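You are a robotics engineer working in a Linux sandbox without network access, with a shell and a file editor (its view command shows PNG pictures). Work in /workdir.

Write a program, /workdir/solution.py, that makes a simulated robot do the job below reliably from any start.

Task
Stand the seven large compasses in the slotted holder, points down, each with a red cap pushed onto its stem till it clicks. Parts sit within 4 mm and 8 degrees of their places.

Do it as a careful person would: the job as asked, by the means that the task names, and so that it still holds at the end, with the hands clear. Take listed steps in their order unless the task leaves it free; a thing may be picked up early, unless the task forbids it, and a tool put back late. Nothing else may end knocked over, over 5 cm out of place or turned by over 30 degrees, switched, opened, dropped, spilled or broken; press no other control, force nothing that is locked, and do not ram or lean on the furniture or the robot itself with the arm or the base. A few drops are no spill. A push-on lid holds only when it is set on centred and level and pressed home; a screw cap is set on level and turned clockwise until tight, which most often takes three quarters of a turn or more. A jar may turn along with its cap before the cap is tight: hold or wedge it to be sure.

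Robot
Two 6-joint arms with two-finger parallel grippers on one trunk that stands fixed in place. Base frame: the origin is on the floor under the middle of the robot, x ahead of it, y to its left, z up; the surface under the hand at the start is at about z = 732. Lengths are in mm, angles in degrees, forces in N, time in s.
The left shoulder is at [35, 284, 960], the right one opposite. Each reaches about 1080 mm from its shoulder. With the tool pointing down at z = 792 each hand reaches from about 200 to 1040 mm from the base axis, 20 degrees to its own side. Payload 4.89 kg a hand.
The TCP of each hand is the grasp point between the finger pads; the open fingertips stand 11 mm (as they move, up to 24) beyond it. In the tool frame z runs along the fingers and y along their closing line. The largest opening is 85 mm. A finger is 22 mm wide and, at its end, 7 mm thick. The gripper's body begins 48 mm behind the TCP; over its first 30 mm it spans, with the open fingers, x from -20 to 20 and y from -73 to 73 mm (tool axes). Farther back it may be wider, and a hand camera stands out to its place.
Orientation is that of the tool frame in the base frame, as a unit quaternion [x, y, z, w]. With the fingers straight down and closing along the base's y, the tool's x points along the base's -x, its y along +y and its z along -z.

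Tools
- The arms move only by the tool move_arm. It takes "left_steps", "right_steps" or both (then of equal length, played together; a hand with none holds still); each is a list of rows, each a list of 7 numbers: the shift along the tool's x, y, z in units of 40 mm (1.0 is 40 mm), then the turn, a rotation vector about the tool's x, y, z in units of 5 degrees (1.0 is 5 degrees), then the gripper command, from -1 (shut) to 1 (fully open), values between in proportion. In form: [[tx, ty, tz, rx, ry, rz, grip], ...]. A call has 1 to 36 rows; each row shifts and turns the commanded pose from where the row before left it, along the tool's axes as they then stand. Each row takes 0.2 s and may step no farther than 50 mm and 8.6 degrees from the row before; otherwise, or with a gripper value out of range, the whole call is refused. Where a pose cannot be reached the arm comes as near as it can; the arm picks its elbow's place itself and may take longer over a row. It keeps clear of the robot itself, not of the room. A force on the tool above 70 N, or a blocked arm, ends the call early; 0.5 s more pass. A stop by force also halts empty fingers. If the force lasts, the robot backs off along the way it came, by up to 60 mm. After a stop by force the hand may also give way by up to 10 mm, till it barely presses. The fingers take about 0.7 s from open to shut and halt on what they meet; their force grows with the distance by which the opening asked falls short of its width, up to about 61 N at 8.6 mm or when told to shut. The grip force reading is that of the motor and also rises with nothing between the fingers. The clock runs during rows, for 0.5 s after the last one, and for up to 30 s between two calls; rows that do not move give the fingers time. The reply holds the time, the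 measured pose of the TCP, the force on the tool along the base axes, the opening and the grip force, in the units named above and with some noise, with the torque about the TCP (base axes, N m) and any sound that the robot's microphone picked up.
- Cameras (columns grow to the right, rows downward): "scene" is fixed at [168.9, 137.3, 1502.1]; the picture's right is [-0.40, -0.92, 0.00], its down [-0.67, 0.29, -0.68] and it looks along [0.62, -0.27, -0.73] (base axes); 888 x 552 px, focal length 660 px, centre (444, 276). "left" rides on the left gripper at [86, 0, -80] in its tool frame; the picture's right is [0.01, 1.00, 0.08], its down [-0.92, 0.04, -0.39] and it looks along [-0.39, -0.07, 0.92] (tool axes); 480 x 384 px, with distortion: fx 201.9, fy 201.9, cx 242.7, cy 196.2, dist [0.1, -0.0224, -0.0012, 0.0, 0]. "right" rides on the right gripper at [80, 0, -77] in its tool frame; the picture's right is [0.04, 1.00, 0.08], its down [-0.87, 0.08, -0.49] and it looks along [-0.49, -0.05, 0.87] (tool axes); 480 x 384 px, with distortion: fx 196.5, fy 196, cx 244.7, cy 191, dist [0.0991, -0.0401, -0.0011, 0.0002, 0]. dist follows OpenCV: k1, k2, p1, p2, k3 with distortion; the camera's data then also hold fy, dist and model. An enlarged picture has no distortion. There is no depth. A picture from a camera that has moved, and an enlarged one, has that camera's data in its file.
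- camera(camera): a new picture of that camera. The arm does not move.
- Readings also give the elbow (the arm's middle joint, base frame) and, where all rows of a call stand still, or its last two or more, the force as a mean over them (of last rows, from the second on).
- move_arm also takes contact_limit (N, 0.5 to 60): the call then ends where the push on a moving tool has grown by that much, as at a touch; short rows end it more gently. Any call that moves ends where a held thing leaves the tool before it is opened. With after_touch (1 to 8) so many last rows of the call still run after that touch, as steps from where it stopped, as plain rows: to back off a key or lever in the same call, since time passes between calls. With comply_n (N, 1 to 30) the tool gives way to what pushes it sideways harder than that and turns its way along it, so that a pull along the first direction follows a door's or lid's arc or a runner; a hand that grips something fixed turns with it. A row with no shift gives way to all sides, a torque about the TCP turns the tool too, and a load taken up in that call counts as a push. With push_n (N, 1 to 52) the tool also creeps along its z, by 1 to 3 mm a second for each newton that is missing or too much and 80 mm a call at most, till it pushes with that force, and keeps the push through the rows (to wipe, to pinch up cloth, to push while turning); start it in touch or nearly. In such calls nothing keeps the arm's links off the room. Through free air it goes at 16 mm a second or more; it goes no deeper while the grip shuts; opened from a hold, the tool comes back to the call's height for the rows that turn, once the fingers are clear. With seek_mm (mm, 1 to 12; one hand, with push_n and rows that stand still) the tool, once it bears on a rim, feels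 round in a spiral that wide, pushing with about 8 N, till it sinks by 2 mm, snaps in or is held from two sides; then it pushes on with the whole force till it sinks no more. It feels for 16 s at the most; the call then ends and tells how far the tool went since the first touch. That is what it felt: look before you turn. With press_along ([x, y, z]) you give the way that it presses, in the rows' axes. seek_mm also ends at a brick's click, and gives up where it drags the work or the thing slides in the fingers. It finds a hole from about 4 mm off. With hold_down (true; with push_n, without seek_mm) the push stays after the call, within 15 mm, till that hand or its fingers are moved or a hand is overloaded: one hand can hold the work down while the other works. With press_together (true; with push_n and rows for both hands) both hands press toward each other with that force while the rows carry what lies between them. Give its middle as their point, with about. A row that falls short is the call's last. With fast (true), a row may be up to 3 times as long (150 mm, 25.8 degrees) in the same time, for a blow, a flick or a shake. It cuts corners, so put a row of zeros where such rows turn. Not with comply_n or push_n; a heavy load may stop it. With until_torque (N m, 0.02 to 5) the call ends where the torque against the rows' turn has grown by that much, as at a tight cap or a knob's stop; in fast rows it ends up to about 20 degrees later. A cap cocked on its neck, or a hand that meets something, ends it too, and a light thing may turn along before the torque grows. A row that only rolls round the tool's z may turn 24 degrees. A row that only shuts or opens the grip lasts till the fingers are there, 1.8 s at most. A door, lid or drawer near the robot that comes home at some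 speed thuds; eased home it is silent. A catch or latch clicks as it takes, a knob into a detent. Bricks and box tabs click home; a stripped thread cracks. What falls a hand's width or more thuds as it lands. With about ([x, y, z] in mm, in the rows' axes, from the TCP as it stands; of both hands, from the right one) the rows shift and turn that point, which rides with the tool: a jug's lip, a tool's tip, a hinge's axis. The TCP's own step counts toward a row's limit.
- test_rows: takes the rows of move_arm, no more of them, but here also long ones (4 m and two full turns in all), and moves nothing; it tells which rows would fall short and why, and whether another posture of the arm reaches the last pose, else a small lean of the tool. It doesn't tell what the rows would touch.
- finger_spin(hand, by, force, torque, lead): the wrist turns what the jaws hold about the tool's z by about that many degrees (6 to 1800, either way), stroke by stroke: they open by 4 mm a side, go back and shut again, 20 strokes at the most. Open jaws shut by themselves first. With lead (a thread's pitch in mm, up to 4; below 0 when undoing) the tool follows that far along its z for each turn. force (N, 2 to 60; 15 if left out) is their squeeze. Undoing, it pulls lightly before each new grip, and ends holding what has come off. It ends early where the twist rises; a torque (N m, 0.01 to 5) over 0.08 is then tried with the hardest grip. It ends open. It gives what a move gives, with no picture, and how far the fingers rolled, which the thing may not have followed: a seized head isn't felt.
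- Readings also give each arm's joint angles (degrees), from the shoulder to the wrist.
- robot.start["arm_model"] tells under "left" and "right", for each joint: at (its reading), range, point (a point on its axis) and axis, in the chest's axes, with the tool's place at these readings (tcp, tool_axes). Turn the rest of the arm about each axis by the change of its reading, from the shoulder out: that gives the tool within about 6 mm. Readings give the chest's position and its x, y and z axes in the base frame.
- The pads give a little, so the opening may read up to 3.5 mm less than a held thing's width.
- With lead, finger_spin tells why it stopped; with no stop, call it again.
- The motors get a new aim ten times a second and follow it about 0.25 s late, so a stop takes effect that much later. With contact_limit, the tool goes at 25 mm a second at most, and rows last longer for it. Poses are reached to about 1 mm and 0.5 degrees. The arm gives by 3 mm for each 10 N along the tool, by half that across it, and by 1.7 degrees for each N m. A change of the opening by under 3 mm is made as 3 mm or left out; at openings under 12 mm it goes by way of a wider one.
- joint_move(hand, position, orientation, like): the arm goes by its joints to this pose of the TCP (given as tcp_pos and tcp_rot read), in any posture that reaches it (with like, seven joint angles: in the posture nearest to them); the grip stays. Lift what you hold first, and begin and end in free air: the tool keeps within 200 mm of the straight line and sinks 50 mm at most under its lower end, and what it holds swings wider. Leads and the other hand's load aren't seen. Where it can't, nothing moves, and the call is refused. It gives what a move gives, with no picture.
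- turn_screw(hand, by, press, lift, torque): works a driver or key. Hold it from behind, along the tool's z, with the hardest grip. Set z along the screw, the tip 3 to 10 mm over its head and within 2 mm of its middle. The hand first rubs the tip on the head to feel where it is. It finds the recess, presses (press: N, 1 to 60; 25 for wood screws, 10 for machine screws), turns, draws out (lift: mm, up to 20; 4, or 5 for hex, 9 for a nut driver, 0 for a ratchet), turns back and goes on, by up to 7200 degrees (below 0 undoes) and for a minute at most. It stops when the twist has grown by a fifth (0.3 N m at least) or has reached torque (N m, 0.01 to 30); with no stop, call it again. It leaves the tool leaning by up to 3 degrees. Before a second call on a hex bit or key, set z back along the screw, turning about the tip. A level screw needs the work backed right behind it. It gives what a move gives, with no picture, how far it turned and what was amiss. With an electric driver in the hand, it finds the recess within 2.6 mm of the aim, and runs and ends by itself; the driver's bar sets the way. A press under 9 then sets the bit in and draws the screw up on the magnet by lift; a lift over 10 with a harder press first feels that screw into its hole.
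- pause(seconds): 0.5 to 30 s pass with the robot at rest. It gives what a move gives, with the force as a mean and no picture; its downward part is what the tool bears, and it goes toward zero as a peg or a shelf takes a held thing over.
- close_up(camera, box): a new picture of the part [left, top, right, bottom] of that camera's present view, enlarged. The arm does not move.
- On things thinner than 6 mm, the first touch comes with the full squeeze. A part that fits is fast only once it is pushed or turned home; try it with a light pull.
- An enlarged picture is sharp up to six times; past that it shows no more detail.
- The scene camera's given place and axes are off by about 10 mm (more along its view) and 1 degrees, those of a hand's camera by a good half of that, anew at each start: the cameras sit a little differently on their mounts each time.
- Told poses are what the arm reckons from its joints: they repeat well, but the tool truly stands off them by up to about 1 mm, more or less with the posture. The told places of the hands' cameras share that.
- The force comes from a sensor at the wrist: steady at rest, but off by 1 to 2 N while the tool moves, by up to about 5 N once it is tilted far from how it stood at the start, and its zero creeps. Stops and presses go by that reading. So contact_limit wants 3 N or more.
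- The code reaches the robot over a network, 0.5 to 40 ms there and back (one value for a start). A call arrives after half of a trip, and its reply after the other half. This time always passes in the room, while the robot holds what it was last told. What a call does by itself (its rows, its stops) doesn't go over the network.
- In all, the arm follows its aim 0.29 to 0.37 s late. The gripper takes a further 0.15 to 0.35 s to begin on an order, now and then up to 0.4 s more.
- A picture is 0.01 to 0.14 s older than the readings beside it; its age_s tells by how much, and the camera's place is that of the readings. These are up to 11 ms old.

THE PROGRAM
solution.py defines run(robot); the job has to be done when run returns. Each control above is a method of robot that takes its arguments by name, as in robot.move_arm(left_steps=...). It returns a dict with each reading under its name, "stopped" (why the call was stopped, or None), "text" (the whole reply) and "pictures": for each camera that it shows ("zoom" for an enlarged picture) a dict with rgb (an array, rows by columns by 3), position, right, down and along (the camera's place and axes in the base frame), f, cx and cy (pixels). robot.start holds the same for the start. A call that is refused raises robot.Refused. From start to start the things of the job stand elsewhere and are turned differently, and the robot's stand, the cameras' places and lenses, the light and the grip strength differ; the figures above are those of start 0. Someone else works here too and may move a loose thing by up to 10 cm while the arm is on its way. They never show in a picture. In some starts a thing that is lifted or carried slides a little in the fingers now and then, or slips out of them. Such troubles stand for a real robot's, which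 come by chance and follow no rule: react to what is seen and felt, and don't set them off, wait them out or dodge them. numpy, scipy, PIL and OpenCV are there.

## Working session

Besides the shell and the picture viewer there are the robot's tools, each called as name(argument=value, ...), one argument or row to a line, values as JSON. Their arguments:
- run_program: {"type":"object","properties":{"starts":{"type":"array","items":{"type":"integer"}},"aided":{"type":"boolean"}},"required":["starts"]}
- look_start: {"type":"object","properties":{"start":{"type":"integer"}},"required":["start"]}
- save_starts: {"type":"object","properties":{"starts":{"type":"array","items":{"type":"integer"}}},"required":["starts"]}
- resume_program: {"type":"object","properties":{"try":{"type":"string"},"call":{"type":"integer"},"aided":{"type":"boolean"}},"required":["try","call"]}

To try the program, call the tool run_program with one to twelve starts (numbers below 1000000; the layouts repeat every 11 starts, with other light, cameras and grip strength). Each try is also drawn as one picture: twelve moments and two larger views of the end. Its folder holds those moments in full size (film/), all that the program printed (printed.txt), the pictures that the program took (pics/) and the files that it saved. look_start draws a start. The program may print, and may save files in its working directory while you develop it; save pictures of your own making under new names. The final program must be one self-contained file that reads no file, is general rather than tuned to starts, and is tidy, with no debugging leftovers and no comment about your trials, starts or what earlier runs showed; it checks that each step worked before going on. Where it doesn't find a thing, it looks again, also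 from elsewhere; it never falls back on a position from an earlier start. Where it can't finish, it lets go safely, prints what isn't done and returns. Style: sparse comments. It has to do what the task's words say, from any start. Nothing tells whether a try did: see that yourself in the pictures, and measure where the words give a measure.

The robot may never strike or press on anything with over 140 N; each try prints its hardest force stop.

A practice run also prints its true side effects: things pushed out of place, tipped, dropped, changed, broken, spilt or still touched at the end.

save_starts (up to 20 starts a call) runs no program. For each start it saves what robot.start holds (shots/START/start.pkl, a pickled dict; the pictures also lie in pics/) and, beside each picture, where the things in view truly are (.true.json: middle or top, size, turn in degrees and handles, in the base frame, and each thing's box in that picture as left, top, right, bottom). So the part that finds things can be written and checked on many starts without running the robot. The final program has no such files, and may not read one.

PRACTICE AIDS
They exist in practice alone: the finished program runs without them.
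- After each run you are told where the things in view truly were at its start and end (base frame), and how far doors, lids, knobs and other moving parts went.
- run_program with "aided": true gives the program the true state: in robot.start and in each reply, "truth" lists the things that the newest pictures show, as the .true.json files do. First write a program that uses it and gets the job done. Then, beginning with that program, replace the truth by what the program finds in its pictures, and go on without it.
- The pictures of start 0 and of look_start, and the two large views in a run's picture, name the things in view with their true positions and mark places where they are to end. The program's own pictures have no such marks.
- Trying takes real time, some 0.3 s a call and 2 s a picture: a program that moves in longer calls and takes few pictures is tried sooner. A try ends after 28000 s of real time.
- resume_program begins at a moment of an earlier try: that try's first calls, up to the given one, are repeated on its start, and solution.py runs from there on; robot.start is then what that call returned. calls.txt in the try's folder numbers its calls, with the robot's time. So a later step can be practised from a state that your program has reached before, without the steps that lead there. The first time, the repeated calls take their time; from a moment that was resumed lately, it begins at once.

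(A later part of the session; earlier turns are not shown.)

View /tmp/m.png

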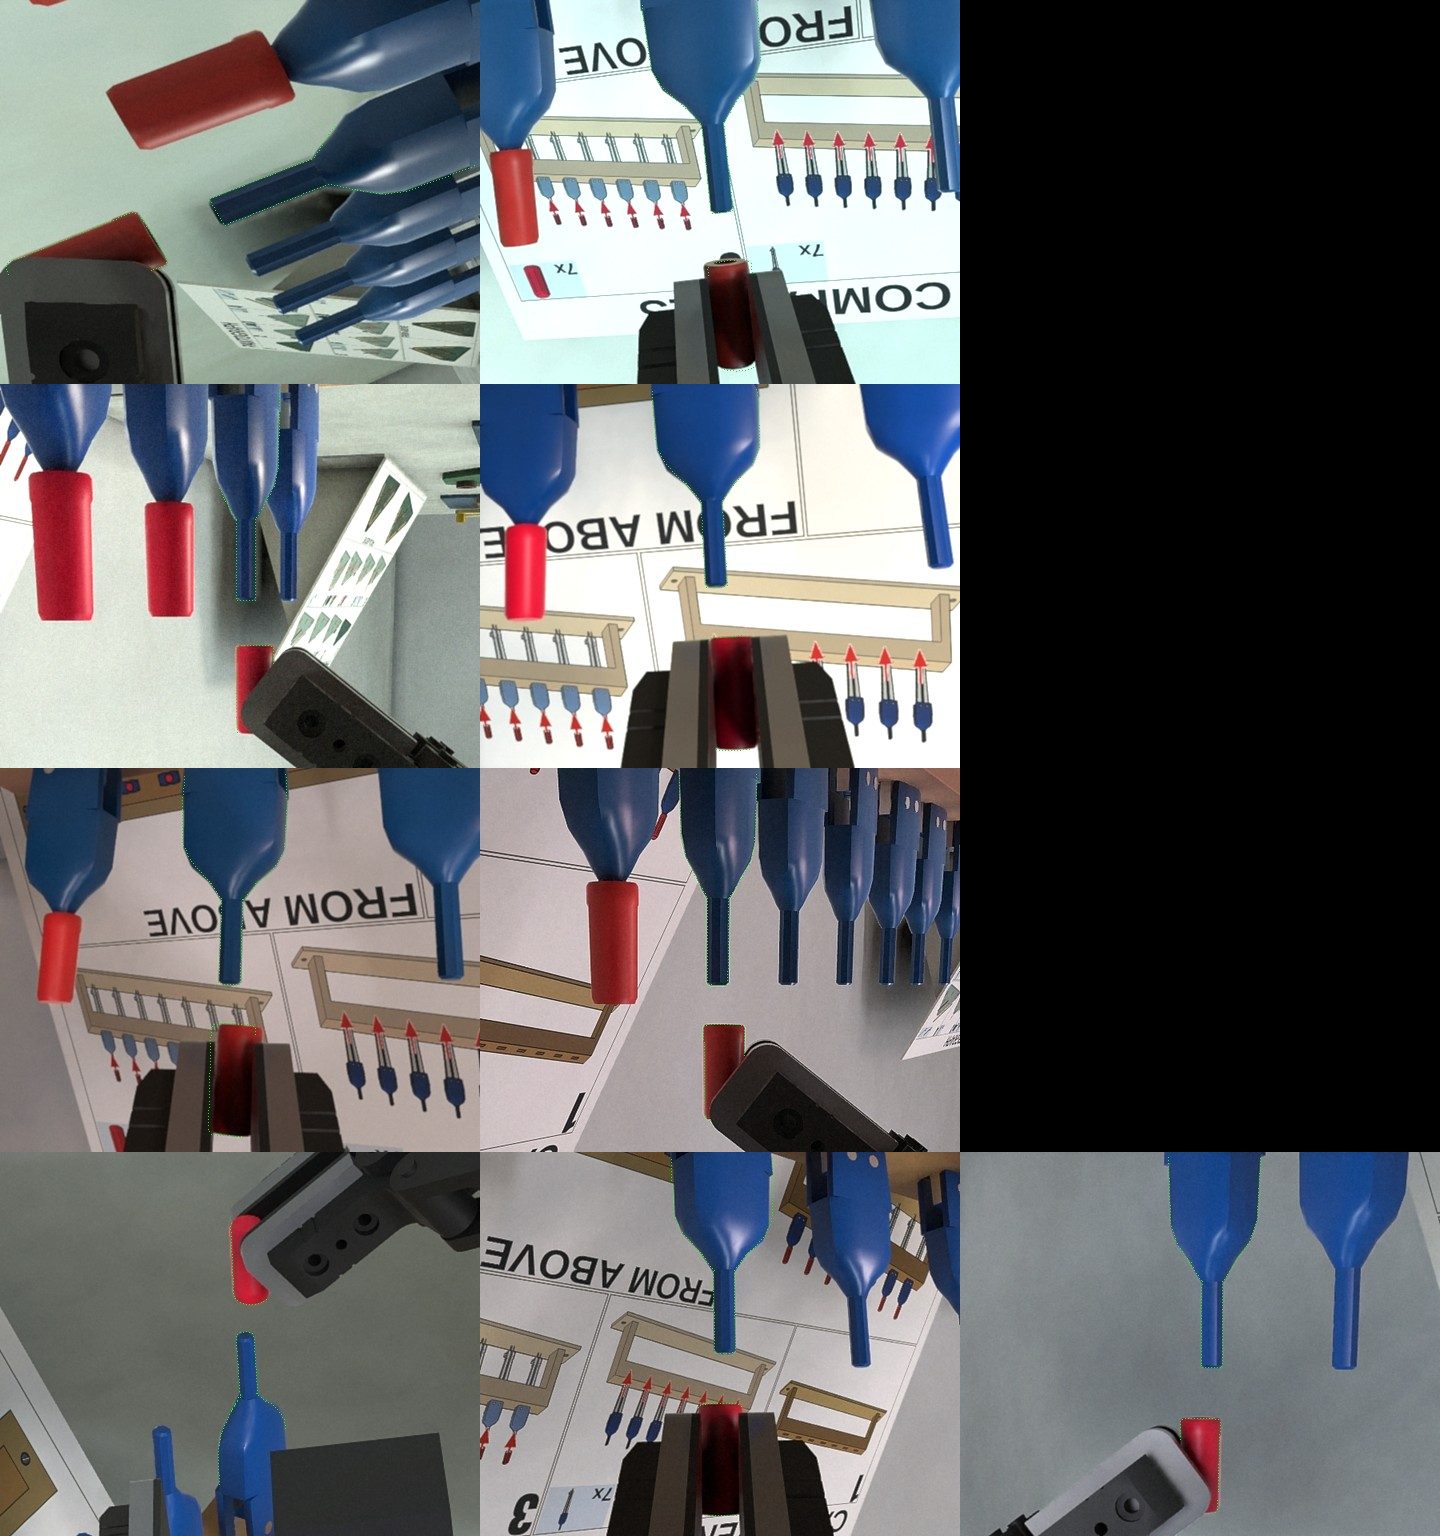

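```bash
cd /workdir && wc -l src/*.py && cat src/a_base.py src/b_view.py
```

```text
   183 src/a_base.py
   312 src/b_view.py
   254 src/c1_fit.py
   152 src/c2_room.py
   146 src/d_arm.py
   308 src/e_plan.py
   716 src/f_job.py
  2071 total
"""Stand seven compasses in the slotted holder and push a red cap onto each stem."""
import copy
import dataclasses
import functools
import itertools

import cv2
import numpy as np
from scipy import ndimage
from scipy.optimize import least_squares
from scipy.spatial.distance import cdist
from scipy.spatial.transform import Rotation

EX, EY, UP = np.eye(3)
COUNT = 7
OPEN = 85.0
TABLE_GUESS = 732.0
WORK_X, WORK_Y = (230, 1230), (-660, 660)
LEVEL = {"red": 5.0, "blue": 20.0}
AREA = {"red": (50, 330), "blue": (250, 1150)}
PITCH, HOLDER_HEIGHT = 45.0, 106.5
STEM_RADIUS, HEAD_LENGTH, COMPASS_LENGTH = 2.25, 61.0, 155.0
CAP_RADIUS, CAP_LENGTH = 4.5, 21.0
LEAFLET_WIDTH, LEAFLET_LEAN = 390.0, 30.0
BOARD_HEIGHT, PEG_HEIGHT, LITTER_HEIGHT, UNSEEN_HEIGHT = 6.0, 11.0, 28.0, 300.0
# Where a hand's camera goes for an overview, on its own side: place, point looked at, turn of the picture.
TOUR = (((500, 200, 460), (680, 100), 0), ((750, 150, 450), (850, 50), 0), ((820, 300, 430), (750, 50), -100),
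        ((380, 20, 430), (750, 100), 20))
STEM_PLAY, HOOK_TILT, HOOK_FORCE, HOOK_REACH = 8.2, 14.0, 9.0, 15.0
PRESS_FORCE = 60.0
PATIENCE = 4
TRAVEL_GAP = 18.0
JOINT_REACH = np.array([15, 14, 9, 5, 4.5, 2.5])  # mm that the hand moves for a degree of each joint


# ---------------------------------------------------------------- geometry

def norm(v):
    return np.linalg.norm(v, axis=-1)


def unit(v):
    v = np.asarray(v, float)
    return v / np.maximum(norm(v), 1e-12)[..., None]


def flat(v):
    return np.asarray(v, float) * [1, 1, 0]


def heading(degrees, rise=0.0):
    a, e = np.radians([degrees, rise])
    return np.array([np.cos(a) * np.cos(e), np.sin(a) * np.cos(e), np.sin(e)])


def angle(a, b):
    return np.degrees(np.arccos(np.clip(np.sum(unit(a) * unit(b), -1), -1, 1)))


def pose(R=np.eye(3), p=(0, 0, 0)):
    T = np.eye(4)
    T[:3, :3], T[:3, 3] = R, p
    return T


def frame(p, z, x):
    """The pose at p with that z axis and its x axis as near to x as it can be."""
    z = unit(z)
    x = unit(x - z * (z @ x))
    return pose(np.column_stack([x, np.cross(z, x), z]), p)


def inv(T):
    return pose(T[:3, :3].T, -T[:3, :3].T @ T[:3, 3])


def apply(T, points):
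    return np.asarray(points, float) @ T[:3, :3].T + T[:3, 3]


def turn(axis, degrees):
    return pose(cv2.Rodrigues(np.radians(degrees) * np.asarray(axis, float))[0])


def twist(v):
    """The pose of a shift v[:3] (mm) and a rotation vector v[3:6] (degrees)."""
    return pose(cv2.Rodrigues(np.radians(np.asarray(v[3:6], float)))[0], v[:3])


def untwist(T):
    return np.r_[T[:3, 3], Rotation.from_matrix(T[:3, :3]).as_rotvec(degrees=True)]


def moved(T, shift):
    return pose(T[:3, :3], T[:3, 3] + shift)


def straight(A, B, mm, degrees):
    """Poses on the straight way from A (left out) to B."""
    v = untwist(inv(A) @ B)
    n = max(1, int(np.ceil(max(norm(v[:3]) / mm, norm(v[3:]) / degrees))))
    return [A @ twist(v * (i + 1) / n) for i in range(n)]


def through(poses, mm, degrees):
    return [T for A, B in zip(poses, poses[1:]) for T in straight(A, B, mm, degrees)]


# ---------------------------------------------------------------- kinematics

class Chain:
    """Closed-form kinematics of one arm; the left one is the right one's mirror image."""

    def __init__(self, model, chest):
        p, axes = np.array(model["point"]), np.array(model["axis"])
        self.base = p[0] + chest
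        self.mirror = np.array([1, np.sign(axes[0][2]), 1])
        self.shoulder = norm(p[1] - p[0])
        self.upper = norm(np.cross(p[3] - p[1], axes[1]))
        self.fore = norm(np.cross(p[4] - p[3], axes[1]))
        self.side = abs((p[5] - p[0]) @ axes[1])
        self.link = abs((p[6] - p[5]) @ axes[5])
        self.tool = abs((model["tcp"] - p[5]) @ axes[6])
        self.limits = np.delete(np.array(model["range"]), 2, 0) + [6, -6]
        self.limits[[2, 4], 0] = 14, 15

    def _parts(self, q):
        q = np.radians(q)
        r = np.array([np.cos(q[0]), np.sin(q[0]), 0])
        n = np.array([-r[1], r[0], 0])
        elbow = self.upper * (UP * np.cos(q[1]) + r * np.sin(q[1]))
        wrist = elbow + self.fore * (UP * np.cos(q[1] + q[2]) + r * np.sin(q[1] + q[2]))
        phi = q[1] + q[2] - q[3]
        w = r * np.cos(phi) - UP * np.sin(phi)
        t = -UP * np.cos(phi) - r * np.sin(phi)
        z = t * np.sin(q[4]) + n * np.cos(q[4])
        y = n * np.sin(q[4]) - t * np.cos(q[4])
        return n, elbow, wrist, w, y * np.sin(q[5]) - w * np.cos(q[5]), z

    def forward(self, q):
        n, _, wrist, w, x, z = self._parts(q)
        p = wrist + self.side * n + self.link * w + self.tool * z
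        return frame(self.base + p * self.mirror, z * self.mirror, x * self.mirror)

    def solve(self, T):
        """Joint angles for the tool pose T with elbow and wrist bent as at the start, or None."""
        x, z = T[:3, 0] * self.mirror, T[:3, 2] * self.mirror
        centre = (T[:3, 3] - self.base) * self.mirror - self.tool * z
        reach = np.hypot(centre[0], centre[1])
        if reach < 2 * self.side:
            return None
        pan = np.arctan2(centre[1], centre[0]) - np.arcsin(self.side / reach)
        r = np.array([np.cos(pan), np.sin(pan), 0])
        n = np.array([-r[1], r[0], 0])
        bend = np.arccos(min(1.0, max(-1.0, n @ z)))
        phi = np.arctan2(-z @ r, -z[2])
        w = r * np.cos(phi) - UP * np.sin(phi)
        wrist = centre - self.link * w
        a, b = wrist @ r, wrist[2]
        cosine = (a * a + b * b - self.upper ** 2 - self.fore ** 2) / (2 * self.upper * self.fore)
        if abs(cosine) >= 1:
            return None
        elbow = np.arccos(cosine)
        lift = np.arctan2(a, b) - np.arctan2(self.fore * np.sin(elbow), self.upper + self.fore * cosine)
        y = n * np.sin(bend) + (UP * np.cos(phi) + r * np.sin(phi)) * np.cos(bend)
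        q = np.degrees([pan, lift, elbow, lift + elbow - phi, bend, np.arctan2(x @ y, -x @ w)])
        return q if self.slack(q) >= 0 else None

    def slack(self, q):
        bend = np.interp(q[5] % 180, (8, 24, 90, 122), (161, 144, 145, 161))  # bent farther, the flange meets the wrist
        return min((q - self.limits[:, 0]).min(), (self.limits[:, 1] - q).min(), bend - q[4])

    def balls(self, q):
        """Spheres (x, y, z, radius) that cover the arm up to the gripper."""
        n, elbow, wrist, w, _, z = self._parts(q)
        second = wrist + self.side * n
        centre = second + self.link * w
        links = [(self.shoulder * n, elbow + self.shoulder * n, 62, 9),
                 (elbow + self.shoulder * n, elbow, 64, 3), (elbow + 7 * n, wrist + 7 * n, 48, 11),
                 (wrist - 15 * n, second, 47, 5), (second - 25 * w, centre, 47, 4),
                 (centre - 25 * z, centre + 90 * z, 45, 4)]
        return np.vstack([np.c_[self.base + np.linspace(a, b, k) * self.mirror, np.full(k, radius)]
                          for a, b, radius, k in links])


# ---------------------------------------------------------------- pictures

class Camera:
    """What is learnt about a camera: the error of its told pose, and its colour cast."""

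    def __init__(self, name):
        self.name, self.mount, self.white = name, np.eye(4), np.ones(3)


class View:
    def __init__(self, camera, picture):
        self.camera = camera
        self.shift, self.slack = np.zeros(3), 0.7
        self.screens = []
        self.rgb = np.asarray(picture["rgb"], np.uint8)
        self.size = np.array(self.rgb.shape[1::-1])
        u, _, vt = np.linalg.svd(np.column_stack([picture[k] for k in ("right", "down", "along")]))
        self.told = pose(u @ vt, picture["position"])
        self.f = np.array([picture["f"], picture.get("fy", picture["f"])], float)
        self.centre = np.array([picture["cx"], picture["cy"]]) - 0.5
        self.dist = np.array(picture.get("dist", np.zeros(5)), float)

    @property
    def pose(self):
        return moved(self.told @ self.camera.mount, self.shift)

    @property
    def eye(self):
        return self.pose[:3, 3]

    def project(self, points, T=None):
        p = apply(inv(self.pose if T is None else T), points)
        xy = p[..., :2] / np.maximum(p[..., 2:], 1e-3)
        if self.dist.any():
            k1, k2, p1, p2, k3 = self.dist
            x, y = xy[..., 0], xy[..., 1]
            r2 = np.minimum(x * x + y * y, 3.0)
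            gain = 1 + r2 * (k1 + r2 * (k2 + r2 * k3))
            xy = np.stack([x * gain + 2 * p1 * x * y + p2 * (r2 + 2 * x * x),
                           y * gain + p1 * (r2 + 2 * y * y) + 2 * p2 * x * y], -1)
        return xy * self.f + self.centre

    def rays(self, pixels):
        pixels = np.asarray(pixels, float)
        p = np.ones(pixels.shape[:-1] + (3,))
        p[..., :2] = (pixels - self.centre) / self.f
        for _ in range(12 if self.dist.any() else 0):
            p[..., :2] += 0.8 * (pixels - self.project(p, np.eye(4))) / self.f
        return unit(p @ self.pose[:3, :3].T)

    def on_level(self, pixels, z):
        d = self.rays(pixels)
        return self.eye + d * (z - self.eye[2]) / np.minimum(d[..., 2:], -1e-3)

    def sees(self, points, border=0):
        uv = self.project(points)
        return np.all((uv >= border) & (uv <= self.size - 1 - border), -1)

    def hidden(self, points):
        return np.any([np.zeros(len(points), bool)] + [screen(self.eye, points) for screen in self.screens], 0)

    def scale(self, point):
        """Pixels per millimetre at that point."""
        return self.f[0] / np.maximum(apply(inv(self.pose), point)[..., 2], 1.0)

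    @property
    @functools.lru_cache(4)
    def colour(self):
        return cv2.GaussianBlur((self.rgb / self.camera.white).astype(np.float32), (0, 0), 0.6)

    @property
    @functools.lru_cache(4)
    def tones(self):
        r, g, b = np.moveaxis(self.colour, -1, 0)
        total = r + g + b + 30
        return {"red": np.minimum(r - g, r - 2 * g + b) / total,
                "blue": np.minimum(b - r, 2.5 * (b - g)) / total,
                "wood": np.minimum(r - b, 3 * (g - b)) / total,
                "light": np.log(total)}

    def blobs(self, tone):
        """Patches of that tone, each as an array of its pixels."""
        image = self.tones[tone]
        low, high = {"red": (0.12, 0.2), "blue": (0.09, 0.14)}[tone]
        labels, _ = ndimage.label(image > low)
        found = []
        for i, box in enumerate(ndimage.find_objects(labels)):
            mask = labels[box] == i + 1
            if mask.sum() >= 6 and image[box][mask].max() > high:
                mask &= image[box] > 0.4 * np.percentile(image[box][mask], 85)
                rows, columns = np.nonzero(ndimage.binary_fill_holes(mask))
                found.append(np.c_[columns + box[1].start, rows + box[0].start])
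        return found

    def area(self, pixels, z):
        """The size in square millimetres of a patch that lies at height z."""
        middle = pixels.mean(0)
        ray = self.rays([middle, middle + [1, 0], middle + [0, 1]])
        return len(pixels) * norm(np.cross(ray[1] - ray[0], ray[2] - ray[0])) * norm(self.on_level(middle, z) - self.eye) ** 2

    def spots(self, tone, z):
        """Middles of the whole patches that have the size of a cap (red) or a compass head (blue) at height z."""
        least, most = AREA[tone]
        whole = [p for p in self.blobs(tone) if p.min() > 0 and np.all(p.max(0) < self.size - 1)]
        return np.reshape([p.mean(0) for p in whole if self.rays(p.mean(0))[2] < -0.4 and least < self.area(p, z) < most], (-1, 2))

    def mask(self, tone, z):
        """The patches of that tone, but for those too large to be a few caps or heads."""
        mask = np.zeros(self.rgb.shape[:2], np.float32)
        for pixels in self.blobs(tone):
            mask[pixels[:, 1], pixels[:, 0]] = self.area(pixels, z) < 5 * AREA[tone][1]
        return mask


def sample(image, pixels):
    pixels = np.asarray(pixels, np.float32)
    grid = pixels.reshape(len(pixels), -1, 2)
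    values = cv2.remap(image, grid, None, cv2.INTER_LINEAR, borderMode=cv2.BORDER_REPLICATE)
    return values.reshape(pixels.shape[:-1] + image.shape[2:])


def level_grid(z, step):
    x, y = np.meshgrid(np.arange(*WORK_X, step), np.arange(*WORK_Y, step), indexing="ij")
    return np.stack([x, y, np.full(x.shape, z)], -1)


def in_work_area(p):
    return WORK_X[0] < p[0] < WORK_X[1] and WORK_Y[0] < p[1] < WORK_Y[1]


def balance(camera, views, table):
    """Take the table's colour as grey."""
    grid = level_grid(table, 15).reshape(-1, 3)
    colours = np.vstack([sample(v.rgb, v.project(grid[v.sees(grid)])) for v in views if v.sees(grid).any()]) + 1.0
    colours = colours[colours.sum(1) > 0.7 * np.median(colours.sum(1))]
    camera.white = np.median(colours / colours.mean(1, keepdims=True), 0)


# ---------------------------------------------------------------- calibration

def match_spots(views, table, slack, gate):
    """Group the spots of all views into tracks: (tone, [(view, pixel, place on its level), ...])."""
    seen = []
    for view in views:
        spots = [(tone, uv, view.on_level(uv, table + z)) for tone, z in LEVEL.items()
                 for uv in view.spots(tone, table + z)]
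        seen.append((view, [s for s in spots if in_work_area(s[2])]))
    tracks = []
    for view, spots in seen:
        pairs = []
        if spots and tracks:
            places = np.array([np.median([p for _, _, p in t], 0) for _, t in tracks])
            weight = np.array([min(len(t), 3) for _, t in tracks])
            gaps = places[None] - np.array([s[2] for s in spots])[:, None]
            gaps[np.array([[s[0] != tone for tone, _ in tracks] for s in spots])] = 1e4
            shift = max([np.zeros(3), *gaps[norm(gaps) < slack]], key=lambda s: (
                weight * np.exp(-(norm(gaps - s) / gate) ** 2)).max(1).sum() - norm(s) / 40)
            spots = [(tone, uv, p + shift) for tone, uv, p in spots]
            d = norm(gaps - shift)
            pairs = [(i, j) for i, j in enumerate(d.argmin(1)) if d[i, j] < gate and d[:, j].argmin() == i]
        for i, (tone, uv, p) in enumerate(spots):
            if i in dict(pairs):
                tracks[dict(pairs)[i]][1].append((view, uv, p))
            else:
                tracks.append((tone, [(view, uv, p)]))
    return [t for t in tracks if len(t[1]) >= 3]


def adjust(tracks, table):
    """Bundle adjustment of the cameras' mounts and the tracked points; gives the points and their misfit (mm)."""
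    views = list(dict.fromkeys(v for _, t in tracks for v, _, _ in t))
    cameras = list(dict.fromkeys(v.camera for v in views))
    points = np.array([np.median([v.on_level(uv, p[2]) for v, uv, p in t], 0) for _, t in tracks])
    noise = np.array([1.2 if tone == "blue" else 0.4 for tone, _ in tracks])
    levels, data = points[:, 2].copy(), []
    for view in views:
        index, pixels = zip(*[(j, uv) for j, (_, t) in enumerate(tracks) for v, uv, _ in t if v is view])
        data.append((view, cameras.index(view.camera), np.array(index), view.rays(pixels) @ view.pose[:3, :3]))
    spread = np.array([np.repeat([6, 0.6], 3) * (2 if c.name == "scene" else 1) for c in cameras])

    def misses(x):
        mounts, p = x[:spread.size].reshape(-1, 6), x[spread.size:].reshape(-1, 3)
        return np.vstack([np.cross(apply(inv(v.told @ twist(mounts[c])), p[j]), rays) for v, c, j, rays in data])

    index = np.concatenate([d[2] for d in data])
    x = np.r_[np.ravel([untwist(c.mount) for c in cameras]), points.ravel()]
    for tolerance in (30, 8, 4, 2.5, 2.5):
        weight = 1 / noise[index] / np.hypot(1, norm(misses(x)) / noise[index] / tolerance) ** 2
        x = least_squares(lambda x: np.r_[(misses(x) * weight[:, None]).ravel(), x[:spread.size] / spread.ravel(),
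                                          (x[spread.size + 2::3] - levels) / 40], x, method="lm", xtol=1e-4).x
    for camera, mount in zip(cameras, x[:spread.size].reshape(-1, 6)):
        camera.mount = twist(mount)
    misfit = norm(misses(x))
    return x[spread.size:].reshape(-1, 3), np.array([np.median(misfit[index == j]) for j in range(len(tracks))])


def calibrate(views, table):
    """Set the cameras' mounts from the caps and heads that several views share; gives the table's height."""
    for slack, gate in ((40, 12), (15, 9), (0, 7)):
        tracks = match_spots(views, table, slack, gate)
        if len(tracks) < 4:
            return None, []
        points, misfit = adjust(tracks, table)
        under = points[:, 2] - [LEVEL[tone] for tone, _ in tracks]
        good = (misfit < 3) & (abs(under - table) < 30)
        if good.sum() < 4:
            return None, []
        table = np.median(under[good])
    return table, [t for t, ok in zip(tracks, good) if ok]


def slot_map(view, z):
    """How much each pixel looks like a small dark opening in wood."""
    size = int(max(5, 13 * view.f[0] / max(view.eye[2] - z, 100))) | 1
    disc = cv2.getStructuringElement(cv2.MORPH_ELLIPSE, (size, size))
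    dark = cv2.morphologyEx(view.tones["light"], cv2.MORPH_BLACKHAT, disc)
    wood = cv2.blur((view.tones["wood"] > 0.07).astype(np.float32), (size, size))
    return np.minimum(dark, 0.5) * np.clip(4 * wood - 2.6, 0, 1)


def find_holder(views, table):
    """Rough pose of the row of slots, and how clearly it shows."""
    best = (0, None)
    steps = np.arange(2 * COUNT - 1) / 2 - (COUNT - 1) / 2
    maps = [slot_map(v, table + HOLDER_HEIGHT) for v in views]

    def evidence(points):
        return sum(sample(m, v.project(points)) * v.sees(points) for v, m in zip(views, maps)) / len(views)

    for z in table + HOLDER_HEIGHT + np.array([0, -4, 4, -8, 8]):
        grid = level_grid(z, 3)
        image = cv2.GaussianBlur(evidence(grid), (0, 0), 1.5)
        peak = (image == ndimage.maximum_filter(image, 7)) & (image > 0.01)
        peaks = grid[peak][np.argsort(-image[peak])[:120]]
        i, j = np.nonzero(np.triu(abs(norm(peaks[:, None] - peaks) / (COUNT - 1) / PITCH - 1) < 0.06))
        for a, b in zip(peaks[i], peaks[j]):
            along = (b - a) / (COUNT - 1)
            line = (a + b) / 2 + steps[:, None] * along
            across = np.cross(UP, unit(along))
            e = evidence(line[:, None, None] + np.outer([0, -10, 10], across)[:, None] + np.outer([-6, 0, 6], unit(along))).mean(-1)
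            score = np.sort(e[::2, 0] - e[::2, 1:].max(1))[:4].mean() - e[1::2, 0].mean()
            if score > best[0]:
                best = (score, frame((a + b) / 2, UP, along))
    return best


def find_leaflet(views, holder):
    """A box round the leaflet, which leans back behind the holder: the plane on which the views' marks coincide."""
    step, lean = 4.0, turn(EX, LEAFLET_LEAN)
    u, d, h = np.arange(-480, 481, step), np.arange(0, 220, step), np.arange(20, 280, step)
    foot = holder @ pose(p=[0, 0, -HOLDER_HEIGHT])
    grid = apply(foot, u[:, None, None, None] * EX - d[:, None, None] * EY + h[:, None] * lean[:3, 2])
    total, squares, count = np.zeros((3, *grid.shape[:-1]))
    for view in views:
        size, light, seen = min(view.scale(grid.mean((0, 1, 2))), 2), view.tones["light"], view.sees(grid)
        marks = np.tanh(12 * (cv2.GaussianBlur(light, (0, 0), 2 * size) - cv2.GaussianBlur(light, (0, 0), 5 * size)))
        values = sample(marks, view.project(grid)) * seen
        total, squares, count = total + values, squares + values ** 2, count + seen
    agreement = ((total ** 2 - squares) / np.maximum(count * (count - 1), 6)).mean(-1)
    best = (1.0, (foot @ pose(p=[0, -42, 0]) @ lean, (-450, -200, 0), (450, 0, 350)))
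    for yaw, back in itertools.product(np.arange(-14, 14.1, 0.5), np.arange(20, 200, 2)):
        line = ndimage.map_coordinates(agreement, [np.arange(len(u)), (back - u * np.tan(np.radians(yaw))) / step], order=1)
        run = np.cumsum(line - 0.035)
        end = np.argmax(run - np.minimum.accumulate(run))
        begin = np.argmin(run[:end + 1])
        if run[end] - run[begin] > best[0]:
            spare = max(18, LEAFLET_WIDTH - (u[end] - u[begin]))
            T = foot @ pose(p=[0, 4 - back, 0]) @ turn(UP, yaw) @ lean
            best = (run[end] - run[begin], (T, (u[begin] - spare, -200, 0), (u[end] + spare, 0, 335)))
    log("leaflet", best[0], best[1][1:], untwist(inv(foot) @ best[1][0]))
    return best[1]


def agreed_spots(views, tone, room):
    """Points just over the table at which most of the views that see them show that tone, the likeliest first."""
    heights, radius, step = ((5, 11, 19), 11, 3) if tone == "red" else ((7, 19, 32, 48), 22, 5)
    masks = [v.mask(tone, room.table) for v in views]
    grid = np.array([level_grid(room.table + z, step) for z in heights])
    shape, grid = grid.shape[:-1], grid.reshape(-1, *grid.shape[2:])
    votes = np.array([sample(m, v.project(grid)) * v.sees(grid) for v, m in zip(views, masks)]).reshape(len(views), -1)
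    grid = grid.reshape(-1, 3)
    likely = np.flatnonzero(votes.sum(0) > 1.3)
    shown = np.array([v.sees(grid[likely]) & ~v.hidden(grid[likely]) for v in views])
    agreement = np.zeros(len(grid))
    count = (votes[:, likely] * shown).sum(0)
    agreement[likely] = (count > 1.3) * count / (shown.sum(0) + 0.5)
    agreement = ndimage.gaussian_filter(agreement.reshape(shape), (0, 0.25 * radius / step, 0.25 * radius / step)).ravel()
    spots = []
    for i in likely[np.argsort(-agreement[likely])]:
        if agreement[i] > 0.42 and all(norm(flat(grid[i] - s)) > radius for s in spots):
            spots.append(grid[i])
    return spots[:20]


def bare_spots(views, room, things):
    """Points of the table, and how far the bare table reaches round each: up to where most views show an edge or wood."""
    step = 5
    grid = level_grid(room.table, step)
    points, votes = grid.reshape(-1, 3), 0
    for view in views:
        wood, light = (sample(view.tones[k], view.project(grid)) for k in ("wood", "light"))
        bare = (ndimage.gaussian_gradient_magnitude(light, 1) < 0.025) & (wood < 0.06)
        votes = votes + (view.sees(points) & ~view.hidden(points)) * np.where(bare, 1, -1).ravel()
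    free = (votes > 0) & (apply(inv(room.holder), points)[:, 1] > 30)
    for thing in things:
        free &= cdist(flat(points), flat(np.linspace(*thing.ends, 9))).min(1) > 14
    clear = ndimage.distance_transform_edt(np.pad(free.reshape(grid.shape[:2]), 1))[1:-1, 1:-1] * step
    labels, _ = ndimage.label(clear > 10)
    near = labels[(labels > 0) & (norm(grid - room.holder[:3, 3]) < 450)]
    return np.dstack([grid, clear * (labels == np.bincount(near, minlength=1).argmax())])
```

```bash
cd /workdir && cat src/c1_fit.py
```

```text
# ---------------------------------------------------------------- shapes and their poses in pictures

def circle(z, radius, n=24):
    a = np.arange(n) * 2 * np.pi / n
    return np.c_[radius * np.cos(a), radius * np.sin(a), np.full(n, z)]


def section(z, a, b, cut=0.0, x=0.0):
    """The corners of a rectangle of half sides a and b with bevelled edges."""
    return np.array([(x + i * u, j * v, z) for i in (-1, 1) for j in (-1, 1) for u, v in ((a, b - cut), (a - cut, b))])


def part(tone, *sections):
    return tone, np.vstack(sections)


# A shape is a list of convex parts. A compass has its origin at the top of the stem and its points
# toward -z; a cap has its origin in the middle and its mouth toward -z.
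HEAD = [part("blue", circle(0, STEM_RADIUS), circle(-18, STEM_RADIUS)),
        part("blue", circle(-18, STEM_RADIUS), section(-22, 5, 4.2, 2.2)),
        part("blue", section(-22, 5, 4.2, 2.2), section(-26, 8.7, 5.4, 2.2), section(-30, 10.6, 5.8, 2),
             section(-41, 11, 5.8, 1.4), section(-60, 10, 5.8, 1), section(-HEAD_LENGTH, 9, 5, 1))]
LEGS = [part("metal", section(-HEAD_LENGTH, 3.55, 2.3, 0.3, side * 4.25), section(-133, 2.2, 2.2, 0.3, side * 2.9))
        for side in (-1, 1)] + [part("metal", section(-133, 5.3, 2.6, 0.3), section(-145.5, 5.3, 2.6, 0.3))]
CAP = [part("red", *(circle(end * (CAP_LENGTH / 2 - down), CAP_RADIUS - inward)
                     for end in (-1, 1) for down, inward in ((0.15, 0.55), (0.65, 0.05))))]
SLOT_X = (np.arange(COUNT) - (COUNT - 1) / 2) * PITCH
SLOTS = [part("dark", section(0, 9, 3.6, x=x)) for x in SLOT_X]


class Boxes:
    """Boxes, each given as a pose and its low and high corners."""

    def __init__(self, boxes):
        self.R = np.reshape([T[:3, :3] for T, _, _ in boxes], (-1, 3, 3))
        self.middle = np.reshape([apply(T, np.add(lo, hi) / 2) for T, lo, hi in boxes], (-1, 1, 3))
        self.half = np.reshape([np.abs(np.subtract(hi, lo)) / 2 for _, lo, hi in boxes], (-1, 1, 3))

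    def distance(self, balls):
        """The gap between each box and the nearest of the spheres."""
        d = np.abs((balls[:, :3] - self.middle) @ self.R) - self.half
        return (norm(np.maximum(d, 0)) + np.minimum(d.max(-1), 0) - balls[:, 3]).min(1)

    def hide(self, eye, points):
        a, b = (eye - self.middle) @ self.R, (points - self.middle) @ self.R
        d = np.where(np.abs(b - a) < 1e-9, 1e-9, b - a)
        t0, t1 = (-self.half - a) / d, (self.half - a) / d
        enter, leave = np.minimum(t0, t1).max(-1), np.maximum(t0, t1).min(-1)
        return np.any((enter < leave) & (enter < 1) & (leave > 0), 0)


def hull(pixels):
    return cv2.convexHull(np.float32(pixels), returnPoints=False).ravel()


def outline(shape, T, view):
    """Visible points of the shape's outline (in its own frame), their outward normals in the picture, their tones."""
    points, normals, owners, polygons = [], [], [], []
    for k, (_, corners) in enumerate(shape):
        uv = view.project(apply(T, corners))
        ring = hull(uv)
        ring = np.r_[ring, ring[0]]
        side = np.diff(uv[ring], axis=0)
        out = unit(side)[:, ::-1] * [1, -1]
        run = np.r_[0, np.cumsum(norm(side))]
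        at = np.linspace(0, run[-1], int(np.clip(run[-1] / 3, 4, 200)), endpoint=False)
        points.append(np.column_stack([np.interp(at, run, c) for c in corners[ring].T]))
        normals.append(out[np.minimum(np.searchsorted(run, at, "right"), len(out)) - 1])
        owners.append(np.full(len(at), k))
        polygons.append((out, np.sum(out * uv[ring[:-1]], 1)))
    points, normals, owners = np.vstack(points), np.vstack(normals), np.concatenate(owners)
    world = apply(T, points)
    uv = view.project(world)
    keep = view.sees(world, 5) & ~view.hidden(world)
    for k, (out, limit) in enumerate(polygons):
        keep &= (owners == k) | (((uv + 2 * normals) @ out.T - limit).max(1) > 0)
    return points[keep], normals[keep], np.array([tone for tone, _ in shape])[owners[keep]]


def edge_profiles(view, uv, normals, tones, reach):
    """Along each normal, at whole pixels from -reach to reach: the colour's slope, and whether the tones suit."""
    grid = uv[:, None] + np.arange(-reach - 3, reach + 4)[:, None] * normals[:, None]
    aside = normals[:, None, ::-1] * [1.2, -1.2]
    colour = sum(sample(view.colour, grid + k * aside) for k in (-1, 0, 1)) / 3
    slope = norm(colour[:, 4:-2] - colour[:, 2:-4])
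    suits = np.ones(slope.shape)
    for tone in set(tones) - {"metal"}:
        rows = tones == tone
        t = sample(view.tones["light" if tone == "dark" else tone], grid[rows])
        inner, outer = t[:, :-6], t[:, 6:]
        if tone == "dark":
            suits[rows] = np.clip((t[:, 5:-1] - t[:, 1:-5]) / 0.15, 0, 1)
        else:
            suits[rows] = np.clip(inner / 0.05 - 1, 0, 1) * np.clip((0.7 * inner - outer) / 0.07, 0, 1)
    return slope, suits


def edge_planes(shape, T, view, reach):
    """Outline points with an edge within reach (mm), the normals of those edges' planes of sight, and how many sought."""
    points, normals, tones = outline(shape, T, view)
    if not len(points):
        return points, points, 0
    uv = view.project(apply(T, points))
    n = int(np.clip(reach * view.scale(apply(T, points.mean(0))), 2, 60)) + 1
    slope, suits = edge_profiles(view, uv, normals, tones, n)
    before, here, after = slope[:, :-2], slope[:, 1:-1], slope[:, 2:]
    steps = np.arange(1 - n, n)
    score = (here >= before) * (here > after) * here / (here + 25) * suits[:, 1:-1]
    best = np.arange(len(uv)), (score * np.exp(-0.7 * (steps / n) ** 2)).argmax(1)
    offset = steps[best[1]] + 0.5 * (after - before)[best] / np.maximum((2 * here - before - after)[best], 1e-6)
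    found = score[best] > 0.14
    uv, normals = (uv + offset[:, None] * normals)[found], normals[found]
    return points[found], unit(np.cross(view.rays(uv), view.rays(uv + normals[:, ::-1] * [1, -1]))), len(found)


def fit(shape, T, views, spread, reach=2.5):
    """Draw the pose T onto the edges in the views, each of which may shift by about its slack.

    spread is how far the pose may be off (mm and degrees, in its own axes). Gives the pose and,
    for each view, the share of the outline that lies on an edge (nan if too little of it shows).
    """
    first, size = T, 6 + 3 * len(views)
    stiffness = 1 / np.r_[spread, np.repeat([v.slack for v in views], 3)] ** 2
    start = np.ravel([v.shift for v in views])
    for step in (1, 0.7, 0.4, 0.2, 0.1):
        edges = [edge_planes(shape, T, view, reach * step) for view in views]
        for _ in range(4):
            A = np.diag(stiffness)
            b = -stiffness * np.r_[untwist(inv(first) @ T), np.ravel([v.shift for v in views]) - start]
            shares = []
            for k, (view, (points, planes, sought)) in enumerate(zip(views, edges)):
                world = apply(T, points)
                miss = np.sum(planes * (world - view.eye), 1)
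                grain = np.maximum(0.8 / view.scale(world), 0.12)
                weight = 1 / (2 * grain) ** 2 / (1 + (miss / np.maximum(1.5 * grain, reach * step / 2)) ** 2) ** 2
                J = np.zeros((len(points), size))
                J[:, :3] = planes @ T[:3, :3]
                J[:, 3:6] = np.radians(np.cross(points, J[:, :3]))
                J[:, 6 + 3 * k:9 + 3 * k] = -planes
                A += J.T @ (J * weight[:, None])
                b -= J.T @ (miss * weight)
                shares.append(np.sum(np.abs(miss) < 2.5 * grain) / sought if sought >= 12 else np.nan)
            x = np.linalg.solve(A, b)
            T = T @ twist(x[:6])
            for view, shift in zip(views, x[6:].reshape(-1, 3)):
                view.shift = view.shift + shift
    return T, np.array(shares)


def silhouette(shape, T, view, shrink, size, origin=(0, 0)):
    mask = np.zeros(size, np.uint8)
    for _, corners in shape:
        uv = (view.project(apply(T, corners)) + 0.5) * shrink - 0.5 - origin
        cv2.fillConvexPoly(mask, np.int32(np.clip(uv[hull(uv)], -4000, 4000) * 16), 1, shift=4)
    return mask


def search(shape, guesses, view, radius, taken=()):
    """Slide the silhouette of each guessed pose over the view's patches of its tone, by up to radius (mm).

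    Gives for each guess how well it covers them (1 at best, 0.5 if it is hidden) and the pixel at which its middle then lies.
    """
    tone, corners = shape[0][0], np.vstack([c for _, c in shape])
    middle = shape[-1][1].mean(0)
    scale = view.scale(apply(guesses[0], middle))
    shrink = min(1.0, 2.5 / scale)
    image = np.clip((view.tones[tone] - 0.07) / 0.08, 0, 1)
    image = cv2.resize(image, None, fx=shrink, fy=shrink, interpolation=cv2.INTER_AREA)
    for T in taken:
        image[silhouette(shape, T, view, shrink, image.shape) > 0] = 0
    n = int(radius * scale * shrink) + 1
    outlines = np.array([view.project(apply(T, corners)) for T in guesses]) * shrink
    cells = np.moveaxis(np.mgrid[:image.shape[0]:2, :image.shape[1]:2][::-1], 0, -1) + 1.0
    near = np.all((cells > outlines.min((0, 1)) - n - 6) & (cells < outlines.max((0, 1)) + n + 6), -1)
    shown = np.ones(near.shape, np.float32)
    shown[near] = ~view.hidden(view.eye + view.rays(cells[near] / shrink - 0.5) * norm(apply(guesses[0], middle) - view.eye))
    shown = np.kron(shown, np.ones((2, 2), np.float32))[:image.shape[0], :image.shape[1]]
    image = np.dstack([image - 0.5, image]) * shown[..., None]
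    scores, pixels = [], []
    for T, uv in zip(guesses, outlines):
        origin = np.floor(uv.min(0)) - 6
        width, height = np.int32(np.minimum(uv.max(0) - origin + 7, 400))
        inside = silhouette(shape, T, view, shrink, (height, width), origin)
        rim = cv2.dilate(inside, np.ones((9, 9), np.uint8)) - inside
        window = cv2.warpAffine(image, np.c_[np.eye(2), n - origin], (width + 2 * n, height + 2 * n))
        match = cv2.matchTemplate(window, np.float32(np.dstack([inside, -0.6 * rim]) / max(inside.sum(), 1)), cv2.TM_CCORR)
        _, score, _, at = cv2.minMaxLoc(match + 0.5 - 0.02 * np.hypot(*np.mgrid[-n:n + 1, -n:n + 1]) / n)
        scores.append(score)
        pixels.append(view.project(apply(T, middle)) + (np.array(at) - n) / shrink)
    return np.array(scores), np.array(pixels)


def locate(shape, guesses, views, radius, spread, taken=(), doubts=0.0):
    """The guess that covers the patches best in all views, moved to where their lines of sight meet."""
    results = [search(shape, guesses, view, radius, taken) for view in views]
    best = np.argmax(sum(scores for scores, _ in results) - doubts)
    middle = apply(guesses[best], shape[-1][1].mean(0))
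    A, b = np.diag(1 / np.square(spread)), np.zeros(3)
    for view, (scores, pixels) in zip(views, results):
        ray = view.rays(pixels[best])
        across = (np.eye(3) - np.outer(ray, ray)) * np.clip(8 * (scores[best] - 0.5), 0, 1)
        A, b = A + across, b + across @ (view.eye - middle)
    return moved(guesses[best], np.linalg.solve(A, b)), np.array([scores[best] for scores, _ in results])


def anchor(shape, T, view, radius):
    """Shift the view so that the shape at T lies on its patch; tells if there is one."""
    (score,), (pixel,) = search(shape, [T], view, radius)
    ray, to = view.rays(pixel), apply(T, shape[-1][1].mean(0)) - view.eye
    view.shift = view.shift + to - ray * (ray @ to)
    return score > 0.5


def uncertainty(lines):
    """How loosely lines of sight, each as long as its view is sharp, fix a point in the level plane."""
    return np.trace(np.linalg.inv(sum(np.eye(3) * (r @ r) - np.outer(r, r) for r in lines) + 1e-4 * np.eye(3))[:2, :2])


def swing_legs(T, views):
    """Tilt a compass about its head to where its legs lie on the most edges."""
    pivot = pose(p=[0, 0, -40])
    tilts = np.array([(a, b, 0) for a in np.arange(-2.5, 2.6, 0.1) for b in np.arange(-2.5, 2.6, 0.1)])
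    score = -0.01 * norm(tilts) ** 2
    for view in views:
        points, normals, tones = outline(LEGS, T, view)
        if len(points) >= 12:
            uv = view.project(apply(T, points))
            slope, _ = edge_profiles(view, uv, normals, tones, 40)
            rate = [np.sum((view.project(apply(T @ pivot @ turn(axis, 1) @ inv(pivot), points)) - uv) * normals, 1)
                    for axis in (EX, EY)]
            at = np.int32(np.clip(np.round(tilts[:, :2] @ rate) + 40, 0, 80))
            score += (slope / (slope + 15))[np.arange(len(uv)), at].mean(1)
    return T @ pivot @ turn(tilts[score.argmax()], 1) @ inv(pivot)


def fit_compass(T, views, spread, reach=2.5):
    T, shares = fit(HEAD, T, views, spread, reach)
    if not np.any(shares > 0.4):
        return T, shares
    return fit(HEAD + LEGS, swing_legs(T, views), views, spread, 0.7)


def mouth_evidence(T, view):
    """Which end of a cap the view faces (-1: the one taken for the mouth), how squarely, and how dark a hole it shows."""
    facing = unit(view.eye - T[:3, 3]) @ T[:3, 2]
    end = np.sign(facing)
    rings = apply(T, [circle(end * CAP_LENGTH / 2, r) for r in (1.0, 3.4)])
    if not view.sees(rings, 2).all() or view.hidden(rings[1]).any():
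        return end, 0.0, 0.0
    shifts = np.array(list(itertools.product(np.linspace(-1.2, 1.2, 9), repeat=2))) * view.scale(T[:3, 3])
    light = np.log(sample(view.colour[..., 0], view.project(rings) + shifts[:, None, None]) + 10)
    return end, abs(facing), np.max(np.percentile(light[:, 1], 12, axis=1) - light[:, 0].mean(1))
```

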